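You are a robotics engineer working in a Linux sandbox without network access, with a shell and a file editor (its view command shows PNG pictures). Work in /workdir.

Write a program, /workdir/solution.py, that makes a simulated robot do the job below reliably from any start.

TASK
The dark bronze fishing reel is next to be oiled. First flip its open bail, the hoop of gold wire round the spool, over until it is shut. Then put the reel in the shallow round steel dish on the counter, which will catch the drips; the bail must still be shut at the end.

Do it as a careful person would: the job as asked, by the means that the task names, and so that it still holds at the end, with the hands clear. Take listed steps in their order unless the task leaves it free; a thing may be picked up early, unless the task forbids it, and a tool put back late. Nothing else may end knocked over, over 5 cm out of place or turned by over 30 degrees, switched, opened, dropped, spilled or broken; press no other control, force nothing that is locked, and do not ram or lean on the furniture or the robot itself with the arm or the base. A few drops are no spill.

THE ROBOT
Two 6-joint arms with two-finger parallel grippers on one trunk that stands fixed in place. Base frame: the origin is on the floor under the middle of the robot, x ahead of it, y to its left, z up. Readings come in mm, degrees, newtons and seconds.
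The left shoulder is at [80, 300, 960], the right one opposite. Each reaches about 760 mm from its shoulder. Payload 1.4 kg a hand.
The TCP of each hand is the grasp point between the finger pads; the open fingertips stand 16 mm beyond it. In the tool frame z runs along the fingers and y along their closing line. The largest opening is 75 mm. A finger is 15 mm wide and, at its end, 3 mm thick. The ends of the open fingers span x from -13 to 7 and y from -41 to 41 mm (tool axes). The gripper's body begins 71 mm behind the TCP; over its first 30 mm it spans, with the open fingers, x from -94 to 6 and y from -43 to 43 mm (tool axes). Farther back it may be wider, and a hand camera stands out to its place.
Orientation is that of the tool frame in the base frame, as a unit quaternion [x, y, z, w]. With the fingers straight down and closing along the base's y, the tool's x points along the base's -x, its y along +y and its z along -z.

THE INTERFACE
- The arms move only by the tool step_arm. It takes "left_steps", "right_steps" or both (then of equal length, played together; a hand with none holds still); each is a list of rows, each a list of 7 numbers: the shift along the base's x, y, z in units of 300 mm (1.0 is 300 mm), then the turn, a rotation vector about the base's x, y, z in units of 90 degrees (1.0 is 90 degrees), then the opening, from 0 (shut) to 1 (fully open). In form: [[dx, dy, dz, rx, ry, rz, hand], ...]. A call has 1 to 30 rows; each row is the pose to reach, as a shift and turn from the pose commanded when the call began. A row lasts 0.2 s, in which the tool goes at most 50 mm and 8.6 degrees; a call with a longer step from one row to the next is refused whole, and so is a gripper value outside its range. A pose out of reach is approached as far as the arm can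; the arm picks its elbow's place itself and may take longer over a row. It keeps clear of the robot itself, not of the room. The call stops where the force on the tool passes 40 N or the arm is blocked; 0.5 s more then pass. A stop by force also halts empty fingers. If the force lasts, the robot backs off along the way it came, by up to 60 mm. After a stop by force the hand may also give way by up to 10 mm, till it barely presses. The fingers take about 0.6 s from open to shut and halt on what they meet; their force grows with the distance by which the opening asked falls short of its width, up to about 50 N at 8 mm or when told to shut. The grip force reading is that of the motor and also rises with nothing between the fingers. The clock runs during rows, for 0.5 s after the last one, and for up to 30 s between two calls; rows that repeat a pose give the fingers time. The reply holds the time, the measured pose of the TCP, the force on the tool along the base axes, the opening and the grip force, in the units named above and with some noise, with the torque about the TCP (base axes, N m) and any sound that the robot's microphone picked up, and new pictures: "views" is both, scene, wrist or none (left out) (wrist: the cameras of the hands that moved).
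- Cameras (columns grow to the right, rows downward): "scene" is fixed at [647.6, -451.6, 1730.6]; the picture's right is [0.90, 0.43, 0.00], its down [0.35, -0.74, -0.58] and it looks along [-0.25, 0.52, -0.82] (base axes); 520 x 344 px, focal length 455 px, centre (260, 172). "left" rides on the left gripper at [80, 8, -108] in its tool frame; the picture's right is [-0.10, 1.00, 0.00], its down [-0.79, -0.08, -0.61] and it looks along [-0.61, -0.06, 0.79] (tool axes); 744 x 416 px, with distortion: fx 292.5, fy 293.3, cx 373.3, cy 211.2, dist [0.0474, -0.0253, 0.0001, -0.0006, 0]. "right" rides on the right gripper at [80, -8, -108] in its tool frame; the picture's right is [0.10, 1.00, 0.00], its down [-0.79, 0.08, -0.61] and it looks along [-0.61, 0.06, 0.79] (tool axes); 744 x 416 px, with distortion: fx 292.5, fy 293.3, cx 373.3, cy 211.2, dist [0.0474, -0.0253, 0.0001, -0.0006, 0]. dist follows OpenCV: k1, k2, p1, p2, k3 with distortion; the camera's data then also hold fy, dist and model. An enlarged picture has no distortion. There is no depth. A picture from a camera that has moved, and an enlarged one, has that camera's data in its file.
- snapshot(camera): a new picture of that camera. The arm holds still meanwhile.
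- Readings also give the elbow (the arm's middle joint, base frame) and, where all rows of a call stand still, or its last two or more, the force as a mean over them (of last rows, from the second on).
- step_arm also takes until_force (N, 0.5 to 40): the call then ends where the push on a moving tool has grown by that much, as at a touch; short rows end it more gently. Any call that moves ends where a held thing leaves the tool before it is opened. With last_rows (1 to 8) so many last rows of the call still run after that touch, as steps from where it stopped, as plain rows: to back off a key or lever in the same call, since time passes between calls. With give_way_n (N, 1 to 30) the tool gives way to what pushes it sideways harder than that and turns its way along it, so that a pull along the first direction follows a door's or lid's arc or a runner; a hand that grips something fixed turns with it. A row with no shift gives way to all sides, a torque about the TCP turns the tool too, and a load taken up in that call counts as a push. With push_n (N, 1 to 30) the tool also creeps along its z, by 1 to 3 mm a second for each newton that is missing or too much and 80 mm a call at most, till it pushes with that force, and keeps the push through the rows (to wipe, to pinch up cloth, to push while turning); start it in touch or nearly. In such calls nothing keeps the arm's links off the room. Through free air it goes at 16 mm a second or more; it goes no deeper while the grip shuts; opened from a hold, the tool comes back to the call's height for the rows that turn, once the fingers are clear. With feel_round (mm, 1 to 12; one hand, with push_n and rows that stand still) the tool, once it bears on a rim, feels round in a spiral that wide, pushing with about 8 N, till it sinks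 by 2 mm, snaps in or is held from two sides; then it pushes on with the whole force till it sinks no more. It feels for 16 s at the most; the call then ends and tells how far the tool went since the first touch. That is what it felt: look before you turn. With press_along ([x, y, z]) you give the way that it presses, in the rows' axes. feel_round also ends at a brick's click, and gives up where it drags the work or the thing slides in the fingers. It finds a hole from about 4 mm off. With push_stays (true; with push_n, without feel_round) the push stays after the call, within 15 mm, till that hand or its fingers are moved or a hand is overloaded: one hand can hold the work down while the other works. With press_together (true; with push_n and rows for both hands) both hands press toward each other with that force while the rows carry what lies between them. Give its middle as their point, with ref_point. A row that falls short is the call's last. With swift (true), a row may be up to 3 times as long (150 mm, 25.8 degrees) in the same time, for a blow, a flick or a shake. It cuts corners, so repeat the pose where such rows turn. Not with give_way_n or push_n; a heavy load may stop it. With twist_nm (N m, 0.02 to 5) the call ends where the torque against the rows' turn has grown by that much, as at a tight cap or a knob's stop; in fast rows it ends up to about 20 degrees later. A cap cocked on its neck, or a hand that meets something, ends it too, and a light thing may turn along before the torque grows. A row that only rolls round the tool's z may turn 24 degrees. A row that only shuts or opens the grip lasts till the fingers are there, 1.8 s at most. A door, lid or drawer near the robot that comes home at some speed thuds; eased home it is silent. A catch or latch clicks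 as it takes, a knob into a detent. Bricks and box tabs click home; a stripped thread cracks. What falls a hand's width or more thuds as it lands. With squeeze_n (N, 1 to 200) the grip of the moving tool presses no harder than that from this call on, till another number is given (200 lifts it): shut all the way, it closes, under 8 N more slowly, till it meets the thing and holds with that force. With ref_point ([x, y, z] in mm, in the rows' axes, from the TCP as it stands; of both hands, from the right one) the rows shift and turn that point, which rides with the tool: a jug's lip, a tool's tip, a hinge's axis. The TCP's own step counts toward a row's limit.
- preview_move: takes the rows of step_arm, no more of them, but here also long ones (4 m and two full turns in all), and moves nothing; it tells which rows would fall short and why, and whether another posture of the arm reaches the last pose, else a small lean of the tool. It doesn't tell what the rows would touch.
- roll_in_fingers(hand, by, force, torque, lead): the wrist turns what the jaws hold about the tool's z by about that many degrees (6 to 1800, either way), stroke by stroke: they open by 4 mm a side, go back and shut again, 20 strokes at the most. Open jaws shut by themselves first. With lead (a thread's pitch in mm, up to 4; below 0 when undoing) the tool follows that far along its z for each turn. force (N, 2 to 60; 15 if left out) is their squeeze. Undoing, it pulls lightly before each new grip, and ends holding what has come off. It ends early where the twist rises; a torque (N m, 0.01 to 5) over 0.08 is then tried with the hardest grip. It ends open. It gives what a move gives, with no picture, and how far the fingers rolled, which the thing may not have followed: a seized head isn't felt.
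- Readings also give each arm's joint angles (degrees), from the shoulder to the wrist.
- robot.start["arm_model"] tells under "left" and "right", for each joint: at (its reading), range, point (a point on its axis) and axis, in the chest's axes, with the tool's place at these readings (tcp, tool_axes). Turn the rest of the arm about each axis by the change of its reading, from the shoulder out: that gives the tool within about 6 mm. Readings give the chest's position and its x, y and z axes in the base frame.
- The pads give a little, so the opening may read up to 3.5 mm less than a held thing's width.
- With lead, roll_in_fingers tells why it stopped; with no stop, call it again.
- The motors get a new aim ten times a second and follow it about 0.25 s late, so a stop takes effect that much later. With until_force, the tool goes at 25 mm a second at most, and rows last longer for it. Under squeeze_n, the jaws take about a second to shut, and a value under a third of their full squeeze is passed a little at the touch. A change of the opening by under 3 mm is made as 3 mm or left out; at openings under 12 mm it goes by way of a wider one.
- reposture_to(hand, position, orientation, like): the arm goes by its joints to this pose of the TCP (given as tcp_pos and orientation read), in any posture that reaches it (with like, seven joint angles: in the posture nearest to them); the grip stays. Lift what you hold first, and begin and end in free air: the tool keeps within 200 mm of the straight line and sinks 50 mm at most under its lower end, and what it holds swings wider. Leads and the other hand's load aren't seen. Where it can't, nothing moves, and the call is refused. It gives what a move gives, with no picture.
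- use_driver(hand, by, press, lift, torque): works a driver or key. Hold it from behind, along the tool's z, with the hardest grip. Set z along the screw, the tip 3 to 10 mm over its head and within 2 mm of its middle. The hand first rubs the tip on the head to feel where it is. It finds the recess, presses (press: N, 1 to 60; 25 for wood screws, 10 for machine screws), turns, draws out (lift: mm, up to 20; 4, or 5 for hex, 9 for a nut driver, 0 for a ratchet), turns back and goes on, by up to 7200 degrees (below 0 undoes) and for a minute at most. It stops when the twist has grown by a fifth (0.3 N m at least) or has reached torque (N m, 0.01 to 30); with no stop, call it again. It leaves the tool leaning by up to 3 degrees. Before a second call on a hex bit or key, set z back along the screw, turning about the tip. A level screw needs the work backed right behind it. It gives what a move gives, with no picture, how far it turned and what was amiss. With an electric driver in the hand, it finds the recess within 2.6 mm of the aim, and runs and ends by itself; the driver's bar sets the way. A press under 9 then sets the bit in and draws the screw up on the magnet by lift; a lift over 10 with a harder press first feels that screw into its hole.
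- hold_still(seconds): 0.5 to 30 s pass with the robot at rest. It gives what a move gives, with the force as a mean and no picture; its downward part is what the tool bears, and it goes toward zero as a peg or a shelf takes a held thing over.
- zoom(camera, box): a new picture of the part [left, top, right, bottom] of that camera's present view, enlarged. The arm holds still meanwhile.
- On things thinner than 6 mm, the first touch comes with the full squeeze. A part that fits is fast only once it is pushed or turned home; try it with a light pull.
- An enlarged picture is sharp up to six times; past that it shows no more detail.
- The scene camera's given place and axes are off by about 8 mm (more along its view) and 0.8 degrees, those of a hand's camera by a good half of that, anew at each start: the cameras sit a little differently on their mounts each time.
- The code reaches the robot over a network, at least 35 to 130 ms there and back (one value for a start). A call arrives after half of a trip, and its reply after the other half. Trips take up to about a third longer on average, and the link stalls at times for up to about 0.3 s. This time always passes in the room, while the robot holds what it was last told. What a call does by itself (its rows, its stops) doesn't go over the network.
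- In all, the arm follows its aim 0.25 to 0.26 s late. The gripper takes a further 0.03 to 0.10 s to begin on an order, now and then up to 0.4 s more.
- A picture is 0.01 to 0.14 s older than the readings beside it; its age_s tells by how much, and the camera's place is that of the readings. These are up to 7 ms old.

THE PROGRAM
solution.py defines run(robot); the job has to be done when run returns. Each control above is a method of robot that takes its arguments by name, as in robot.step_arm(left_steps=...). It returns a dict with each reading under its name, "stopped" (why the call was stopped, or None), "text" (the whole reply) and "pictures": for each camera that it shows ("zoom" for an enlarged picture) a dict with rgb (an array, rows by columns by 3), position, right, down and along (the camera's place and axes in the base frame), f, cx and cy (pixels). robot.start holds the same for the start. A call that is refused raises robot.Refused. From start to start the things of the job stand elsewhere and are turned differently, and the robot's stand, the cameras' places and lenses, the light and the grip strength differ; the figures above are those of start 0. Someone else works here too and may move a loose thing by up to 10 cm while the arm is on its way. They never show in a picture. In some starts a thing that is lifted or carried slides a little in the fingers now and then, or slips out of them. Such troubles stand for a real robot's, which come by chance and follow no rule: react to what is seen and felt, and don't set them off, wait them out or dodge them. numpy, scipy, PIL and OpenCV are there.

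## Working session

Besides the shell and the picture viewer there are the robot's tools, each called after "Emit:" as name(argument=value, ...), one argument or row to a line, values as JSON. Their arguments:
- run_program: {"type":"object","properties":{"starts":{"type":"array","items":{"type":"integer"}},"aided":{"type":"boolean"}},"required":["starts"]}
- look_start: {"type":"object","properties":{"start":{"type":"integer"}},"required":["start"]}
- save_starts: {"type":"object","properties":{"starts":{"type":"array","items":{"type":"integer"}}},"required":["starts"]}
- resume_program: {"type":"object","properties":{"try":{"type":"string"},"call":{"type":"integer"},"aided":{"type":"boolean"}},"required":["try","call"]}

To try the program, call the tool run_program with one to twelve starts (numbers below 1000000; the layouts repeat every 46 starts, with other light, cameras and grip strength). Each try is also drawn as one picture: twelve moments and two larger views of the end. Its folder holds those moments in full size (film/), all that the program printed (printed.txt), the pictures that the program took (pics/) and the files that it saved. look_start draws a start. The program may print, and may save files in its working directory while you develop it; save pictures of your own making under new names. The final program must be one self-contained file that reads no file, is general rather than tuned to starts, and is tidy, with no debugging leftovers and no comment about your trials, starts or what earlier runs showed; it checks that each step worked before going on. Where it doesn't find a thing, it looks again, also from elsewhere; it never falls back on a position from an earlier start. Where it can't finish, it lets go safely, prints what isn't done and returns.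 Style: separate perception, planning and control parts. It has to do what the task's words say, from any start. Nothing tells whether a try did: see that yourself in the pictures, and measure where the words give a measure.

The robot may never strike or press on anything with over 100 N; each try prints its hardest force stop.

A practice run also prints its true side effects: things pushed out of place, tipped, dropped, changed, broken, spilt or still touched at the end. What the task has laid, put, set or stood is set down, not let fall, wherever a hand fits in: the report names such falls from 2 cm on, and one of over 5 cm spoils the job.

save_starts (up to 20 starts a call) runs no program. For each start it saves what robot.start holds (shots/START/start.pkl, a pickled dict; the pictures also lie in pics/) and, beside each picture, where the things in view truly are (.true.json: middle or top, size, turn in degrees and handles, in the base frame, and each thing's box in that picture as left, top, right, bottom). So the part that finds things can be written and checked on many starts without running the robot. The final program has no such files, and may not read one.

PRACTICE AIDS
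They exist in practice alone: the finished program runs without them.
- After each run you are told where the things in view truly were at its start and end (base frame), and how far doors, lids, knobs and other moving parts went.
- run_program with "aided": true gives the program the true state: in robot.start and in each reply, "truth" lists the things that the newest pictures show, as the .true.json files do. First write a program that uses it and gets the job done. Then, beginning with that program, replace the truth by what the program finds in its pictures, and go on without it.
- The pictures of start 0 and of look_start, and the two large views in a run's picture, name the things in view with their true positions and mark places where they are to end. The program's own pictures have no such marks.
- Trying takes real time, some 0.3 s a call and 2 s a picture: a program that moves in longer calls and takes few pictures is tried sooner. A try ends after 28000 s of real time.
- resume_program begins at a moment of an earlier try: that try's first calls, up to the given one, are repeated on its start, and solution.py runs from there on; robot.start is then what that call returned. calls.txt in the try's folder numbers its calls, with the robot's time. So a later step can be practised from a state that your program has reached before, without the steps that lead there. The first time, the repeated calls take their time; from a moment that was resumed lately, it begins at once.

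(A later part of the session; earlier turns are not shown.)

```bash
cd /workdir; ls; ls runs | tail -30; wc -l src/*.py; cat runs/024_start114/notes.txt
```

```text
__pycache__
dev
pics
runs
shots
solution.py
src
start0
viz
021_start55
021_start56
021_start58
021_start59
021_start61
021_start62
021_start64
022_start100
022_start103
022_start106
022_start109
022_start111
022_start113
022_start114
022_start115
022_start116
022_start117
022_start98
022_start99
023_start113
024_start113
024_start114
024_start118
024_start119
024_start121
024_start124
024_start127
024_start129
024_start133
024_start134
  161 src/s1_geometry.py
  223 src/s2_shapes.py
  221 src/s3_vision.py
  111 src/s4_belief.py
  192 src/s5_eyes.py
  417 src/s6_plan.py
  121 src/s7_control.py
  284 src/s8_job.py
 1730 total
c0 t0 survey 
c6 t13 find scene reel
   #0 c8 scene reel 0.70 1290 ok bail 118 0 d [-0.1 -0.3  3.5 -0.6  4.7  0. ] 
c8 t13 find scene dish
   #1 c10 scene dish 0.59 701 ok  d [-0.  -0.1 -0.  -2.1  6.7  0. ] err [4.9 5.7 0. ]
c11 t13 choose_step 
c11 t13 inspect left reel
   #2 c14 left left 0.67 228 ok  d  
   #4 c15 left reel 0.63 842 ok bail 118 0 d [ 0.3  0.4 -0.4 16.7  3.6 -0. ] err [ 0.4  0.3 -0.7 21.   1.9 -0.1] 118.0 -1.9
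c15 t51 pick_up Tl(-164,15)
   #5 c19 left reel 0.55 906 ok  d [-0.5 -0.1  0.2  5.7 -3.2  0. ] err [-0.1  0.1 -0.5 26.7 -1.3 -0. ] 118.0 -1.9
c26 t69 deliver 
   #6 c28 left reel 0.54 832 ok  d [ 3.6  2.1  4.   2.6 -3.4 -0.9] err [-0.1 -0.4 -0.5 26.6 -0.1  2. ] 118.0 -3.5
INJECT slide
opening 11.6 11.6
   #7 c35 left reel 0.17 775 FAIL  d [0. 0. 0. 0. 0. 0.] err [-22.8  -4.6 -15.2  18.4  19.7  15.1] 118.0 16.2
   #8 c36 left reel 0.45 666 ok  d [ 21.3   6.6  13.2   9.7 -14.  -12.5] err [-1.8  2.1 -1.5 28.1  5.7  2.6] 118.0 16.2
   #9 c40 left reel 0.11 672 FAIL  d [0. 0. 0. 0. 0. 0.] err [-27.2 -13.4  -2.6  27.4   3.8  22.8] 118.0 17.0
   #10 c41 left reel 0.49 508 ok  d [ 26.3  13.1  -0.6  -0.2  -2.  -17.9] err [-1.3  0.4 -3.  27.3  1.8  4.9] 118.0 17.0
   #11 c45 left reel 0.49 494 ok  d [ 1.5  0.8  0.7  0.6 -0.3  0.8] err [-1.6  0.9 -2.5 41.4  3.8  7. ] 118.0 16.4
c45 t104 put_down 
SETBACK no place was found to which the reel can be carried
c52 t123 back_out 
c54 t127 survey 
   #13 c58 scene reel 0.66 740 ok bail 118 76 d [ -2.9   1.9  -7.2 -19.9  22.7  -1.5] 
   #14 c59 scene dish 0.57 704 ok  d [-0.  -0.1 -0.  -0.1  0.2  0. ] err [28.7  5.3  0. ]
c59 t134 choose_step 
c59 t134 inspect left reel
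   #15 c62 left left 0.92 241 ok  d  
   #17 c63 left reel 0.65 1040 ok bail 118 86 d [ 1.5 -1.9  4.2 -6.3 -9.  -0.3] err [ -0.8   2.3  -3.2  21.4 -11.6   0.4] 118.0 83.7
c63 t164 pick_up Sl(-172,24)
   #18 c66 left reel 0.60 1141 ok bail 118 86 d [ 0.7 -0.9  1.5  4.8  1.1  0.4] err [ -0.1   1.4  -1.8  26.2 -10.5   0.9] 118.0 83.7
c75 t197 deliver 
   #19 c77 left reel 0.58 751 ok  d [-0.2 -1.   0.4  0.6 -0.2 -0.4] err [-0.3  0.3 -1.1 26.6 -8.5  1.4] 118.0 83.8
   #20 c81 left reel 0.50 748 ok  d [-1.   1.5 -1.2 -0.2 -0.3  1.1] err [ -1.1   1.6  -2.3  23.8 -13.7   3.9] 118.0 83.8
c81 t209 set_down (array([667.9, 150. , 957. ]), array([  1. ,  -2. ,   1.8,   2.9,   0.8, -36.7]))
c91 t221 back_out 
c93 t224 survey 
   #21 c96 scene reel 0.65 1069 ok bail 118 86 d [ 0.6 -1.7  2.5  2.2 -0.1  0.3] 
   #22 c97 scene dish 0.57 698 ok  d [-0.  -0.  -0.   0.1  0.4  0. ] err [34.7 -5.3  0.1]
c97 t232 choose_step 
c97 t232 inspect left reel
   #23 c101 left reel 0.71 1308 ok bail 118 86 d [-0.2  0.7 -1.3  0.7  1.8 -0.2] err [  0.4  -0.1  -0.2  25.6 -10.3  -1. ] 118.0 84.5
c101 t244 pick_up Tl(147,17)
   #24 c105 left reel 0.67 1061 ok bail 118 86 d [-0.   0.1  0.4  0.8 -0.9 -0.5] err [  0.4  -0.    0.2  26.5 -11.2  -1.5] 118.0 84.5
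c111 t260 deliver 
   #25 c113 left reel 0.71 795 ok bail 118 86 d [-0.7  1.9  1.4  1.6 -0.5 -0.2] err [ -0.   -0.1  -0.4  26.6 -12.7   1.3] 118.0 83.8
   #26 c117 left reel 0.75 795 ok bail 118 86 d [-0.1  0.9  1.   0.9  0.6 -0.6] err [  0.1   0.    0.3  20.9 -14.3   3.7] 118.0 83.8
c117 t269 set_down (array([692.9,  50. , 957. ]), array([  0.3,  -1.2,  -1. ,   2.2,   0.1, -36.4]))
c126 t280 back_out 
c128 t283 survey 
   #27 c133 scene reel 0.67 1056 ok bail 118 86 d [ 1.  -1.5  1.1  3.8  1.  -0.8] 
   #28 c134 scene dish 0.58 700 ok  d [-0.  -0.  -0.   0.   0.1  0. ] err [33.5 -5.3  0.1]
c134 t293 choose_step 
c134 t293 inspect right reel
   #29 c138 right right 0.63 230 ok  d  
   #30 c139 right reel 0.67 991 ok bail 118 86 d [-0.1  0.4 -1.4 -5.9 -1.1  0.4] err [  0.3  -0.3  -0.   21.8 -12.   -1.5] 118.0 83.7
c139 t307 pick_up Tr(163,18)
   #31 c144 right reel 0.64 1012 ok bail 118 86 d [ 0.1  0.4 -0.6  0.1  0.6  0. ] err [  0.4   0.1  -0.6  21.8 -11.5  -1.4] 118.0 83.7
STOP 151 stopped in row 4 (right hand): the arm was blocked; the commanded pose is now the measured one
SETBACK the right arm stopped short: stopped in row 4 (right hand): the arm was blocked; the commanded pose is now the measured one
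c151 t333 deliver 
   #32 c153 right reel 0.56 944 ok bail 118 86 d [ 0.9 -2.5  0.3 -0.3 -0.8  1. ] err [  0.8   0.1  -1.1  22.1 -12.9  -1.1] 118.0 83.6
   #33 c157 right reel 0.57 933 ok bail 118 86 d [ 0.   1.6  0.6  1.  -0.2 -0.9] err [  1.4  -0.2  -1.2  22.2 -14.2  -0.2] 118.0 83.7
c157 t340 set_down (array([692.9,  50. , 957. ]), array([  2. ,  -4.8,  -0.7,   5.9,   3.5, -12.2]))
c169 t355 back_out 
c171 t358 survey 
   #34 c178 scene reel 0.01 1084 FAIL  d [0. 0. 0. 0. 0. 0.] 
c178 t371 find scene reel
   #35 c179 scene reel 0.68 375 ok bail 118 86 d [   0.5   -0.4   20.5  -11.3 -133.3   -0.2] 
   #36 c180 scene dish 0.56 504 ok  d [  0.   -0.    0.    2.5 -11.1   0. ] err [25.4 -3.4  0.1]
c180 t371 choose_step 
c180 t371 inspect right reel
   #37 c183 right right 0.86 247 ok  d  
   #38 c184 right reel 0.69 1229 ok bail 118 86 d [ 0.2 -0.2  0.3 -2.5 -0.8  0.1] err [ 0.3 -0.  -0.7 18.9 -9.1 -1.1] 118.0 84.1
c184 t381 pick_up Tr(115,19)
   #39 c188 right reel 0.68 820 ok bail 118 86 d [-0.1  0.  -0.1 -0.5 -2.2 -0.4] err [  0.1   0.   -0.8  18.3 -11.3  -1.5] 118.0 84.1
c195 t397 deliver 
   #40 c197 right reel 0.62 645 ok bail 118 86 d [-7.3  7.7  4.1  3.5  4.9 -5.7] err [  0.8  -0.9  -0.9  17.7 -11.1   2.2] 118.0 83.8
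   #41 c202 right reel 0.62 644 ok bail 118 86 d [-0.9 -0.  -0.2  0.2  0.1 -0.4] err [  0.1  -1.   -0.4   4.8 -17.8  -0.2] 118.0 83.8
   #42 c206 right reel 0.62 652 ok bail 118 86 d [-0.1 -0.  -0.   0.  -0.1  0.1] err [  0.1  -1.2  -0.4   4.8 -17.8   0.1] 118.0 83.8
   #43 c210 right reel 0.63 644 ok bail 118 86 d [-0.1 -0.  -0.   0.   0.1  0. ] err [ -0.   -1.3  -0.4   4.8 -17.8   0.1] 118.0 83.8
   #44 c214 right reel 0.62 639 ok bail 118 86 d [ 0.   0.   0.   0.  -0.1 -0. ] err [  0.2  -1.5  -0.6   4.4 -17.   -0.9] 118.0 83.8
c216 t428 put_down 
SETBACK no place was found to which the reel can be carried
c220 t434 back_out 
c222 t437 survey 
   #45 c226 scene reel 0.64 934 ok bail 118 86 d [-4.5 -0.3  2.6 16.  12.  -2. ] 
   #46 c227 scene dish 0.56 699 ok  d [-0.  -0.   0.  -0.  -0.5  0. ] err [21.7 -6.7  0.1]
c227 t444 choose_step 
c227 t444 inspect right reel
   #48 c230 right reel 0.64 1242 ok bail 118 86 d [ 0.1  0.2 -0.8 -7.9 -2.5 -5.4] err [ 0.3  0.1 -0.3 13.2 -9.5 -4.8] 118.0 83.7
SETBACK neither hand gets at the reel
c230 t456 survey 
   #49 c233 scene reel 0.63 954 ok bail 118 86 d [ 0.1 -0.1 -0.   0.4  0.2  0.1] 
   #50 c234 scene dish 0.58 710 ok  d [ 0.  -0.  -0.  -0.  -0.2 -0. ] err [17.  -3.7  0.1]
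c234 t464 choose_step 
SETBACK neither hand gets at the reel
c234 t464 survey 
   #51 c235 scene reel 0.64 940 ok bail 118 86 d [ 0.  -0.  -0.   0.1  0.1  0.1] 
   #52 c236 scene dish 0.59 707 ok  d [ 0.  -0.   0.  -0.  -0.1  0. ] err [17.  -3.7  0.1]
c236 t464 choose_step 
SETBACK neither hand gets at the reel
c236 t464 survey 
   #53 c237 scene reel 0.64 941 ok bail 118 86 d [ 0.  -0.   0.   0.1  0.1  0. ] 
   #54 c238 scene dish 0.58 705 ok  d [ 0. -0. -0. -0. -0.  0.] err [16.9 -3.7  0.1]
c238 t464 choose_step 
SETBACK neither hand gets at the reel
```

```bash
cd /workdir; cat src/s1_geometry.py src/s2_shapes.py
```

```text
"""Flip the bail of the bronze fishing reel shut, then set the reel in the steel dish.

Units are millimetres and degrees. Poses are 4x4 matrices, stacked along leading axes
where many are handled at once. The file has five parts: geometry, the shapes of the
things, perception, planning, and control with the job itself at the end.
"""
import contextlib
import copy
import functools
import itertools
from collections import namedtuple

import cv2
import numpy as np
from scipy import fft, ndimage
from scipy.spatial import cKDTree
from scipy.spatial.transform import Rotation

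# ======================================================================================
# Geometry and kinematics
# ======================================================================================


def norm(v):
    return np.linalg.norm(v, axis=-1)


def unit(v):
    v = np.asarray(v, float)
    return v / (norm(v)[..., None] + 1e-12)


def shift(offset):
    offset = np.asarray(offset, float)
    T = np.tile(np.eye(4), offset.shape[:-1] + (1, 1))
    T[..., :3, 3] = offset
    return T


def turn(axis, degrees):
    i = 'xyz'.index(axis)
    j, k = (i + 1) % 3, (i + 2) % 3
    angle = np.radians(degrees)
    T = np.tile(np.eye(4), np.shape(angle) + (1, 1))
    T[..., j, j] = T[..., k, k] = np.cos(angle)
    T[..., k, j], T[..., j, k] = np.sin(angle), -np.sin(angle)
    return T


def pose(rotation, position):
    T = shift(position)
    T[..., :3, :3] = rotation
    return T


def inverse(T):
    back = np.swapaxes(T[..., :3, :3], -1, -2)
    return pose(back, -(back @ T[..., :3, 3:])[..., 0])


def apply(T, points):
    """The points (a list, or a single one) as seen from outside the frames T."""
    points = np.asarray(points, float)
    moved = np.atleast_2d(points) @ np.swapaxes(T[..., :3, :3], -1, -2) + T[..., None, :3, 3]
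    return moved if points.ndim > 1 else moved[..., 0, :]


def aim(along, x_hint=(1, 0, 0)):
    """The turn whose z axis is `along` and whose x axis is nearest to the hint."""
    z = unit(along)
    y = unit(np.cross(z, x_hint))
    return pose(np.stack([np.cross(y, z), y, z], -1), np.zeros_like(z))


def to_pose(step):
    """A rotation vector and a shift, six numbers in all, as a pose."""
    return pose(Rotation.from_rotvec(step[:3], degrees=True).as_matrix(), step[3:])


def to_step(T):
    return np.r_[Rotation.from_matrix(T[:3, :3]).as_rotvec(degrees=True), T[:3, 3]]


def difference(start, end):
    """The turn (about the frame's own origin) and shift from one pose to another, in outer axes."""
    return to_step(pose(end[:3, :3] @ start[:3, :3].T, end[:3, 3] - start[:3, 3]))


def displaced(T, step):
    return pose(to_pose(step)[:3, :3] @ T[:3, :3], T[:3, 3] + step[3:])


def between(start, end, stride, swing):
    """Poses up to `end` on the straight way, at most `stride` mm and `swing` degrees apart."""
    step = difference(start, end)
    count = max(1, int(np.ceil(max(norm(step[3:]) / stride, norm(step[:3]) / swing))))
    return np.array([displaced(start, step * k / count) for k in range(1, count + 1)])


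def raised(T, height):
    return shift([0, 0, height]) @ T


def backed(T, distance):
    return T @ shift([0, 0, -distance])


def heading(v):
    return np.degrees(np.arctan2(v[..., 1], v[..., 0]))


def angle_between(a, b):
    return np.degrees(np.arccos(np.clip((unit(a) * unit(b)).sum(-1), -1, 1)))


SIDE = {'left': 1, 'right': -1}
HANDS = tuple(SIDE)
ARM_ROOT = {hand: np.array([60., 300 * side, 960]) for hand, side in SIDE.items()}
SHOULDER_OFFSET, UPPER_ARM, WRIST_LINK = 20., 264., 74.
FOREARM = np.array([-60., 0, 245])
WRIST_TO_TCP = np.array([44., 0, 166.3])
JOINT_MIN = np.array([-148., -88, 2, -88, -88, -118])
JOINT_MAX = np.array([148., 118, 175, 88, 88, 118])
FULL_OPENING = 75.
CAMERA_MOUNT = {
    hand: shift([80, 7.85 * side, -107.8])
    @ aim([-.6092, -.0595 * side, .7908], [-.0977 * side, .9952, 0])
    for hand, side in SIDE.items()}


def link_frames(hand, joints):
    """Frames at the shoulder, the elbow, the forearm's end, the wrist and the TCP."""
    q = np.moveaxis(np.asarray(joints, float), -1, 0)
    shoulder = shift(ARM_ROOT[hand]) @ turn('z', q[0]) @ shift([SHOULDER_OFFSET, 0, 0])
    elbow = shoulder @ turn('y', q[1]) @ shift([0, 0, UPPER_ARM])
    forearm = elbow @ turn('y', q[2]) @ shift(FOREARM)
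    wrist = forearm @ turn('y', q[3]) @ shift([0, 0, WRIST_LINK])
    tcp = wrist @ turn('x', q[4]) @ turn('z', q[5]) @ shift(WRIST_TO_TCP)
    return shoulder, elbow, forearm, wrist, tcp


def tool_pose(hand, joints):
    return link_frames(hand, joints)[-1]


def joint_angles(hand, T):
    """Inverse kinematics. Beyond reach the elbow's angle comes out below its range."""
    wrist = T[..., :3, 3] - T[..., :3, :3] @ WRIST_TO_TCP - ARM_ROOT[hand]
    yaw = heading(wrist)
    M = turn('z', -yaw) @ T
    pitch = np.arctan2(M[..., 0, 2], M[..., 2, 2]) % (2 * np.pi)
    out = norm(wrist[..., :2]) - SHOULDER_OFFSET - WRIST_LINK * np.sin(pitch)
    up = wrist[..., 2] - WRIST_LINK * np.cos(pitch)
    forearm = norm(FOREARM)
    cosine = (out ** 2 + up ** 2 - UPPER_ARM ** 2 - forearm ** 2) / (2 * UPPER_ARM * forearm)
    bend = np.where(cosine < 1, np.arccos(np.clip(cosine, -1, 1)), -.3)
    lift = np.arctan2(out, up) - np.arctan2(forearm * np.sin(bend), UPPER_ARM + forearm * np.cos(bend))
    elbow = bend + np.arctan2(-FOREARM[0], FOREARM[2])
    swing = np.arcsin(np.clip(-M[..., 1, 2], -1, 1))
    roll = np.arctan2(M[..., 1, 0], M[..., 1, 1])
    return np.degrees(np.stack([np.radians(yaw), lift, elbow, pitch - lift - elbow, swing, roll], -1))


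# ======================================================================================
# Shapes of the things
# ======================================================================================

COUNTER = 900.

# Look of each material: log brightness, red over green, green over blue, against the counter.
BACKGROUND, BLACK, BRONZE, STEEL, RED, GOLD, CHROME, DIAL, PAN, PAN_WALL, PAN_RIM = range(11)
TONES = np.array([[0, 0, 0], [-1.3, .08, .08], [-.9, .18, .32], [-.5, .1, .1], [-.9, .8, .25],
                  [-.4, .7, 1.6], [-.15, .05, .1], [-.8, .15, .22], [0, .05, .1], [-.35, .07, .14],
                  [.35, .05, .1]], np.float32)

# A part is a tube through sections (x, y, z, half width, half height, material that follows)
# that lie square to `axis` ('t': to the tube itself); `power` 2 is elliptic, more is boxier.
Part = namedtuple('Part', 'name axis power sides sections')

# The reel's frame: origin at the rotor, z along the spool, x along the stem, the crank at -y.
# The bail's parts are given from its hinge, with the hoop standing along z.
REEL = [
    Part('body', 'z', 3, 16, [
        (.7, 0, -68.5, 4.9, 2, BLACK), (1.1, 0, -66.1, 10.4, 7.7, BLACK),
        (2.9, 0, -62.4, 14.2, 11.1, BLACK), (3.8, 0, -51.9, 20, 13.4, BLACK),
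        (3.5, 0, -40.2, 23.6, 13.5, BLACK), (4, 0, -28.1, 22.5, 14, BLACK),
        (2.6, 0, -15.2, 18.2, 13.7, BLACK)]),
    Part('body', 'y', 2, 16, [
        (5.6, 13, -36.6, 11.5, 11.5, BLACK), (5.6, 18.8, -36.6, 9, 9, BLACK),
        (5.6, 19, -36.6, 7.6, 7.6, CHROME), (5.6, 24, -36.6, 6.5, 6.5, CHROME)]),
    Part('stem', 'x', 2.4, 16, [
        (25.5, 0, -32.8, 6.7, 12.3, BRONZE), (36, 0, -26.4, 5.5, 7.3, BRONZE),
        (50.2, 0, -22.4, 4.4, 5.4, BRONZE), (67.2, 0, -19.4, 4.3, 5.4, BRONZE),
        (84, 0, -17.8, 5.9, 8.5, BRONZE), (93.5, 0, -18, 7, 13.6, BRONZE)]),
    Part('foot', 'z', 3, 16, [
        (95.8, 0, -53.2, .6, 4.4, BRONZE), (95.3, 0, -44.7, 1.2, 7.3, BRONZE),
        (95, 0, -17.5, 2.4, 8.2, BRONZE), (95.4, 0, 10, 1.2, 7.1, BRONZE),
        (95.7, 0, 17.3, .6, 4, BRONZE)]),
    Part('switch', 'x', 2, 8, [(-28.4, 3.2, -22.6, 2.8, 2.8, BLACK), (-18.8, 0, -22.1, 3, 3, BLACK)]),
    Part('crank', 'y', 2, 16, [
        (5.6, -37.3, -36.6, 4.8, 4.8, CHROME), (5.6, -20.2, -36.6, 7.5, 7.5, BLACK),
        (5.6, -18.6, -36.6, 9.5, 9.5, BLACK), (5.6, -13, -36.6, 11, 11, BLACK)]),
    Part('crank', 'z', 2.4, 16, [
        (6, -36.2, -39.1, 3.6, 3, BRONZE), (4.5, -41.3, -29, 3.8, 3.8, BRONZE),
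        (1, -51, -10.3, 4.3, 3.5, BRONZE), (-2.5, -60.4, 11.8, 4.3, 3.4, BRONZE),
        (-3.9, -60, 20.7, 3.5, 1.5, BRONZE)]),
    Part('crank', 'y', 2, 16, [
        (-3.4, -103.8, 17.3, 4, 4, BLACK), (-3.4, -100.7, 17.3, 8.9, 8.9, BLACK),
        (-3.4, -92.5, 17.3, 9.7, 9.7, BLACK), (-3.4, -80, 17.3, 8.3, 8.3, BLACK),
        (-3.4, -72.3, 17.3, 6.6, 6.6, CHROME), (-3.4, -70, 17.3, 4.3, 4.3, CHROME),
        (-3.4, -61, 17.3, 4.6, 4.6, CHROME)]),
    Part('rotor', 'z', 2, 16, [
        (0, 0, -15, 20, 20, BRONZE), (0, 0, -11, 20, 20, BRONZE), (0, 0, -7.9, 25.9, 25.9, BRONZE),
        (0, 0, -3.2, 26.9, 26.9, BRONZE), (0, 0, 4.6, 19.7, 19.7, BRONZE)]),
    *[Part('rotor', 'z', 3, 16, [
        (24.6 * s, 0, -7, 7, 9.2, BRONZE), (30.6 * s, 0, -3, 5.2, 10.7, BRONZE),
        (35.9 * s, 0, 4.6, 3.1, 8.6, BRONZE), (35.7 * s, 0, 26.7, 2.7, 8.6, BRONZE),
        (35.7 * s, 0, 36.4, 2.2, 3.6, BRONZE)]) for s in (1, -1)],
    Part('spool', 'z', 2, 32, [
        (0, 0, z, r, r, material) for z, r, material in [
            (5, 28, STEEL), (6.6, 28, RED), (22.1, 28, STEEL), (28.8, 28, STEEL), (33.8, 19, STEEL),
            (45, 19, STEEL), (46.9, 28.3, RED), (48.6, 28.4, STEEL), (50.8, 28.8, STEEL),
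            (53.7, 22.2, STEEL), (53.9, 20.2, DIAL), (57.2, 15, DIAL), (59, 5, DIAL)]]),
    Part('spool', 'y', 2, 8, [
        (0, -17, 58.5, 1.5, 1.7, CHROME), (0, -10.7, 61.4, 2.8, 3.4, CHROME),
        (0, 0, 62.6, 3.2, 3.9, CHROME), (0, 10.7, 61.4, 2.8, 3.4, CHROME),
        (0, 17, 58.5, 1.5, 1.7, CHROME)]),
    Part('bail', 'x', 2, 12, [(40.8, 0, 0, 5, 5, CHROME), (43.8, 0, 0, 5, 5, CHROME)]),
    Part('bail', 'x', 2, 12, [(-43.9, 0, 0, 7, 7, CHROME), (-40.7, 0, 0, 7, 7, CHROME)]),
    Part('bail', 'z', 2, 12, [(-43, 0, 0, 1.5, 5, CHROME), (-50, 0, 23.6, 1.7, 4.5, CHROME)]),
    Part('bail', 'x', 2, 12, [
        (-55.1, 0, 24.4, 3.1, 3.1, CHROME), (-51.8, 0, 24.4, 5.5, 5.5, CHROME),
        (-46.1, 0, 24.4, 5.8, 5.8, CHROME), (-39, 0, 24.4, 5.4, 5.4, CHROME)]),
    Part('wire', 't', 2, 8, [(43.7, 0, 3, 2.2, 2.2, CHROME)] + [
        (x, 0, z, 1.1, 1.1, GOLD) for x, z in [
            (44, 11.9), (41.6, 25.4), (35.2, 38.2), (24.7, 48.7), (11.1, 55.1), (-3.2, 57),
            (-18.5, 54.3), (-33.1, 45), (-43.5, 30)]]),
]
REEL_CENTRE = np.array([12., -12, 0])
REEL_RADIUS = 112.
REEL_MASS_CENTRE = np.array([4., -6, -7])
BAIL_SHUT, BAIL_OPEN, BAIL_PRESSED = 0, 118, 102  # the last: open, with the reel lying on it
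CRANK_HUB, GEAR_RATIO = np.array([5.6, 0, -36.6]), 5.2
# How the reel lies on a flat top: on the rear of its body, the end of its foot and its crank.
RESTING = shift([0, 0, COUNTER + 57]) @ turn('y', 39.55) @ turn('z', 77.24)
# How it lies in the dish, from the dish's middle: body on the floor, crank and stem over the rim.
SEATED = shift([7, -14, 4]) @ displaced(RESTING, np.array([-2.5, 2.5, 0, 0, 0, -COUNTER]))
# How it may lie after a fall: on its belly or the side away from the crank, the spool nearly level.
TOPPLED = [shift([0, 0, COUNTER + 35]) @ turn('y', tilt) @ turn('z', -roll) @ shift(-REEL_MASS_CENTRE)
           for tilt in (85, 68) for roll in range(80, 201, 20)]

DISH_RADIUS, DISH_HEIGHT, DISH_FLOOR = 61., 23., 5.5
DISH = [Part('dish', 'z', 2, 48, [
    (0, 0, z, r, r, material) for z, r, material in [
        (0, 47, PAN_WALL), (19, 55.5, PAN_WALL), (19.8, 60, PAN_WALL), (21.4, DISH_RADIUS, PAN_RIM),
        (DISH_HEIGHT, 59.8, PAN_RIM), (22, 56.5, PAN_RIM), (20.5, 54.7, PAN_WALL), (DISH_FLOOR, 47.8, PAN),
        (DISH_FLOOR, 1, PAN)]])]

# A finger's sections: z, back and front x, and its inner and outer face from half the opening.
FINGER = np.array([
    [16.8, -7.8, 3.9, .9, 3.2], [13, -11.3, 4.6, .9, 3.6], [0, -21.4, 4.5, .8, 6],
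    [-12, -32.1, 5, 1.5, 7.8], [-25, -42.3, 5.4, 1.9, 12.8], [-40, -55, 4.8, 2.8, 20],
    [-55, -74, 8.5, 3.5, 21.7], [-63, -94, 8.6, 4, 21.7]])


def bail_frame(angle):
    return shift([0, 0, 29.7]) @ turn('x', np.subtract(angle, 76.2))


def rings_of(part):
    """The corners of each of a part's sections."""
    sections = np.array(part.sections)
    angle = np.arange(part.sides) * 2 * np.pi / part.sides
    outline = np.stack([np.cos(angle), np.sin(angle)])
    outline *= (abs(outline) ** part.power).sum(0) ** (-1 / part.power) * (1 + 2.5 / part.sides ** 2)
    x, y, z = np.eye(3)
    if part.axis == 't':
        u, v = np.cross(y, unit(np.gradient(sections[:, :3], axis=0))), y
    else:
        u, v = {'x': (y, z), 'y': (-x, z), 'z': (x, y)}[part.axis]
    axes = np.stack([u * sections[:, 3:4], v * sections[:, 4:5]], 1)
    return sections[:, None, :3] + outline.T @ axes


class Mesh:
    """Closed tubes of quads, with points along all edges from which an outline is picked."""

    def __init__(self, tubes, centre, radius):
        self.centre, self.radius = np.array(centre, float), radius
        self.tubes = [(name, rings.reshape(-1, 3)) for name, rings, _ in tubes]
        corners, faces, edges, materials, names = [], [], [], [], []
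        for name, rings, ring_materials in tubes:
            sides = rings.shape[1]
            lids = [np.tile(rings[end].mean(0), (1, sides, 1)) for end in (0, -1)]
            rings = np.concatenate([lids[0], rings, lids[1]])
            here = sum(map(len, corners)) + np.arange(len(rings) * sides).reshape(-1, sides)
            face = sum(map(len, faces)) + np.arange(here.size - sides).reshape(-1, sides)
            beside, face_beside = np.roll(here, -1, 1), np.roll(face, -1, 1)
            corners.append(rings.reshape(-1, 3))
            faces.append(np.stack([here[:-1], beside[:-1], beside[1:], here[1:]], 2).reshape(-1, 4))
            edges.append(np.stack([here[1:-1], beside[1:-1], face[:-1], face[1:]], 2).reshape(-1, 4))
            edges.append(np.stack([beside[1:-2], beside[2:-1], face[1:-1], face_beside[1:-1]], 2).reshape(-1, 4))
            materials.append(np.repeat(ring_materials[:1] + ring_materials, sides))
            names.append(np.full(face.size, name))
        self.corners, self.faces, self.materials, edges, names = map(
            np.concatenate, (corners, faces, materials, edges, names))
        quads = self.corners[self.faces]
        self.normals = unit(np.cross(quads[:, 2] - quads[:, 0], quads[:, 3] - quads[:, 1]))
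        self.middles = quads.mean(1)
        start, span = self.corners[edges[:, 0]], self.corners[edges[:, 1]] - self.corners[edges[:, 0]]
        counts = np.maximum(1, np.round(norm(span) / 2.5)).astype(int)
        share = np.concatenate([np.arange(count) + .5 for count in counts])
        self.pieces = np.repeat(span / counts[:, None], counts, 0)
        self.points = np.repeat(start, counts, 0) + self.pieces * share[:, None]
        self.flanks = np.repeat(edges[:, 2:], counts, 0)
        self.seams = self.materials[self.flanks[:, 0]] != self.materials[self.flanks[:, 1]]
        self.names = names[self.flanks[:, 0]]


def tube_of(part, frame=np.eye(4)):
    return part.name, apply(frame, rings_of(part)), [section[5] for section in part.sections]


@functools.lru_cache(64)
def reel_mesh(bail, rotor=0):
    hoop = turn('z', -rotor) @ bail_frame(bail)
    frames = {'rotor': turn('z', -rotor), 'bail': hoop, 'wire': hoop,
              'crank': shift(CRANK_HUB) @ turn('y', -rotor / GEAR_RATIO) @ shift(-CRANK_HUB)}
    return Mesh([tube_of(part, frames.get(part.name, np.eye(4))) for part in REEL], REEL_CENTRE, REEL_RADIUS)


@functools.lru_cache(None)
def wire_points():
    """Points 2 mm apart along the gold wire, in the bail's frame."""
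    line = np.array(next(part.sections for part in REEL if part.name == 'wire'))[1:, :3]
    run = np.r_[0, np.cumsum(norm(np.diff(line, axis=0)))]
    return np.transpose([np.interp(np.arange(0, run[-1], 2), run, column) for column in line.T])


@functools.lru_cache(None)
def dish_mesh():
    return Mesh([tube_of(part) for part in DISH], [0, 0, 12], 75.)


@functools.lru_cache(None)
def finger_mesh(opening):
    tubes = []
    for side in (1, -1):
        rings = [[(x, side * (opening / 2 + y), z)
                  for x, y in ((front, inner), (front, outer), (back, outer), (back, inner))][::-side]
                 for z, back, front, inner, outer in FINGER]
        tubes.append(('finger', np.array(rings), [BLACK] * len(FINGER)))
    return Mesh(tubes, [0, 0, -20], 90.)


def block(xs, ys, zs, radius):
    return [(x, y, z, radius) for x in xs for y in ys for z in zs]


@functools.lru_cache(None)
def hand_balls(opening):
    """Balls (x, y, z, radius) in the tool frame that fill the fingers, gripper and camera."""
    balls = []
    for z in (14.5, 10, 5, 0, -6, -13, -21, -30, -41, -54):
        back, front, inner, outer = (np.interp(-z, -FINGER[:, 0], column) for column in FINGER.T[1:])
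        radius = max(2., .55 * (outer - inner))
        count = int(np.ceil((front - back - 2 * radius) / max(5, 1.5 * radius))) + 1
        y = (opening + inner + outer) / 2
        balls += block(np.linspace(back + radius, front - radius, count), (y, -y), [z], radius)
    width = max(43, opening / 2 + 22) - 18
    balls += block(np.linspace(-76, -10, 4), np.linspace(-width, width, 4), [-83], 22)
    balls += block([-44], [0], (-115, -140, -166), 36)
    balls += block(np.linspace(0, 66, 5), [0], [-118], 15) + block([88], (-8, 8), [-116], 19)
    return np.array(balls)


def arm_balls(hand, joints, opening):
    """Centres and radii of balls that fill an arm from the elbow on, in the base frame."""
    _, elbow, forearm, wrist, tcp = link_frames(hand, joints)
    groups = [(tcp, hand_balls(opening)),
              (wrist, np.array(block((-35, -70), [0], [0], 38) + block([-35], [0], [-40], 42))),
              (elbow, np.array([(*(FOREARM * share), 46) for share in np.linspace(0, 1, 6)]))]
    return (np.concatenate([apply(frame, balls[:, :3]) for frame, balls in groups], -2),
            np.concatenate([balls[:, 3] for _, balls in groups]))
```

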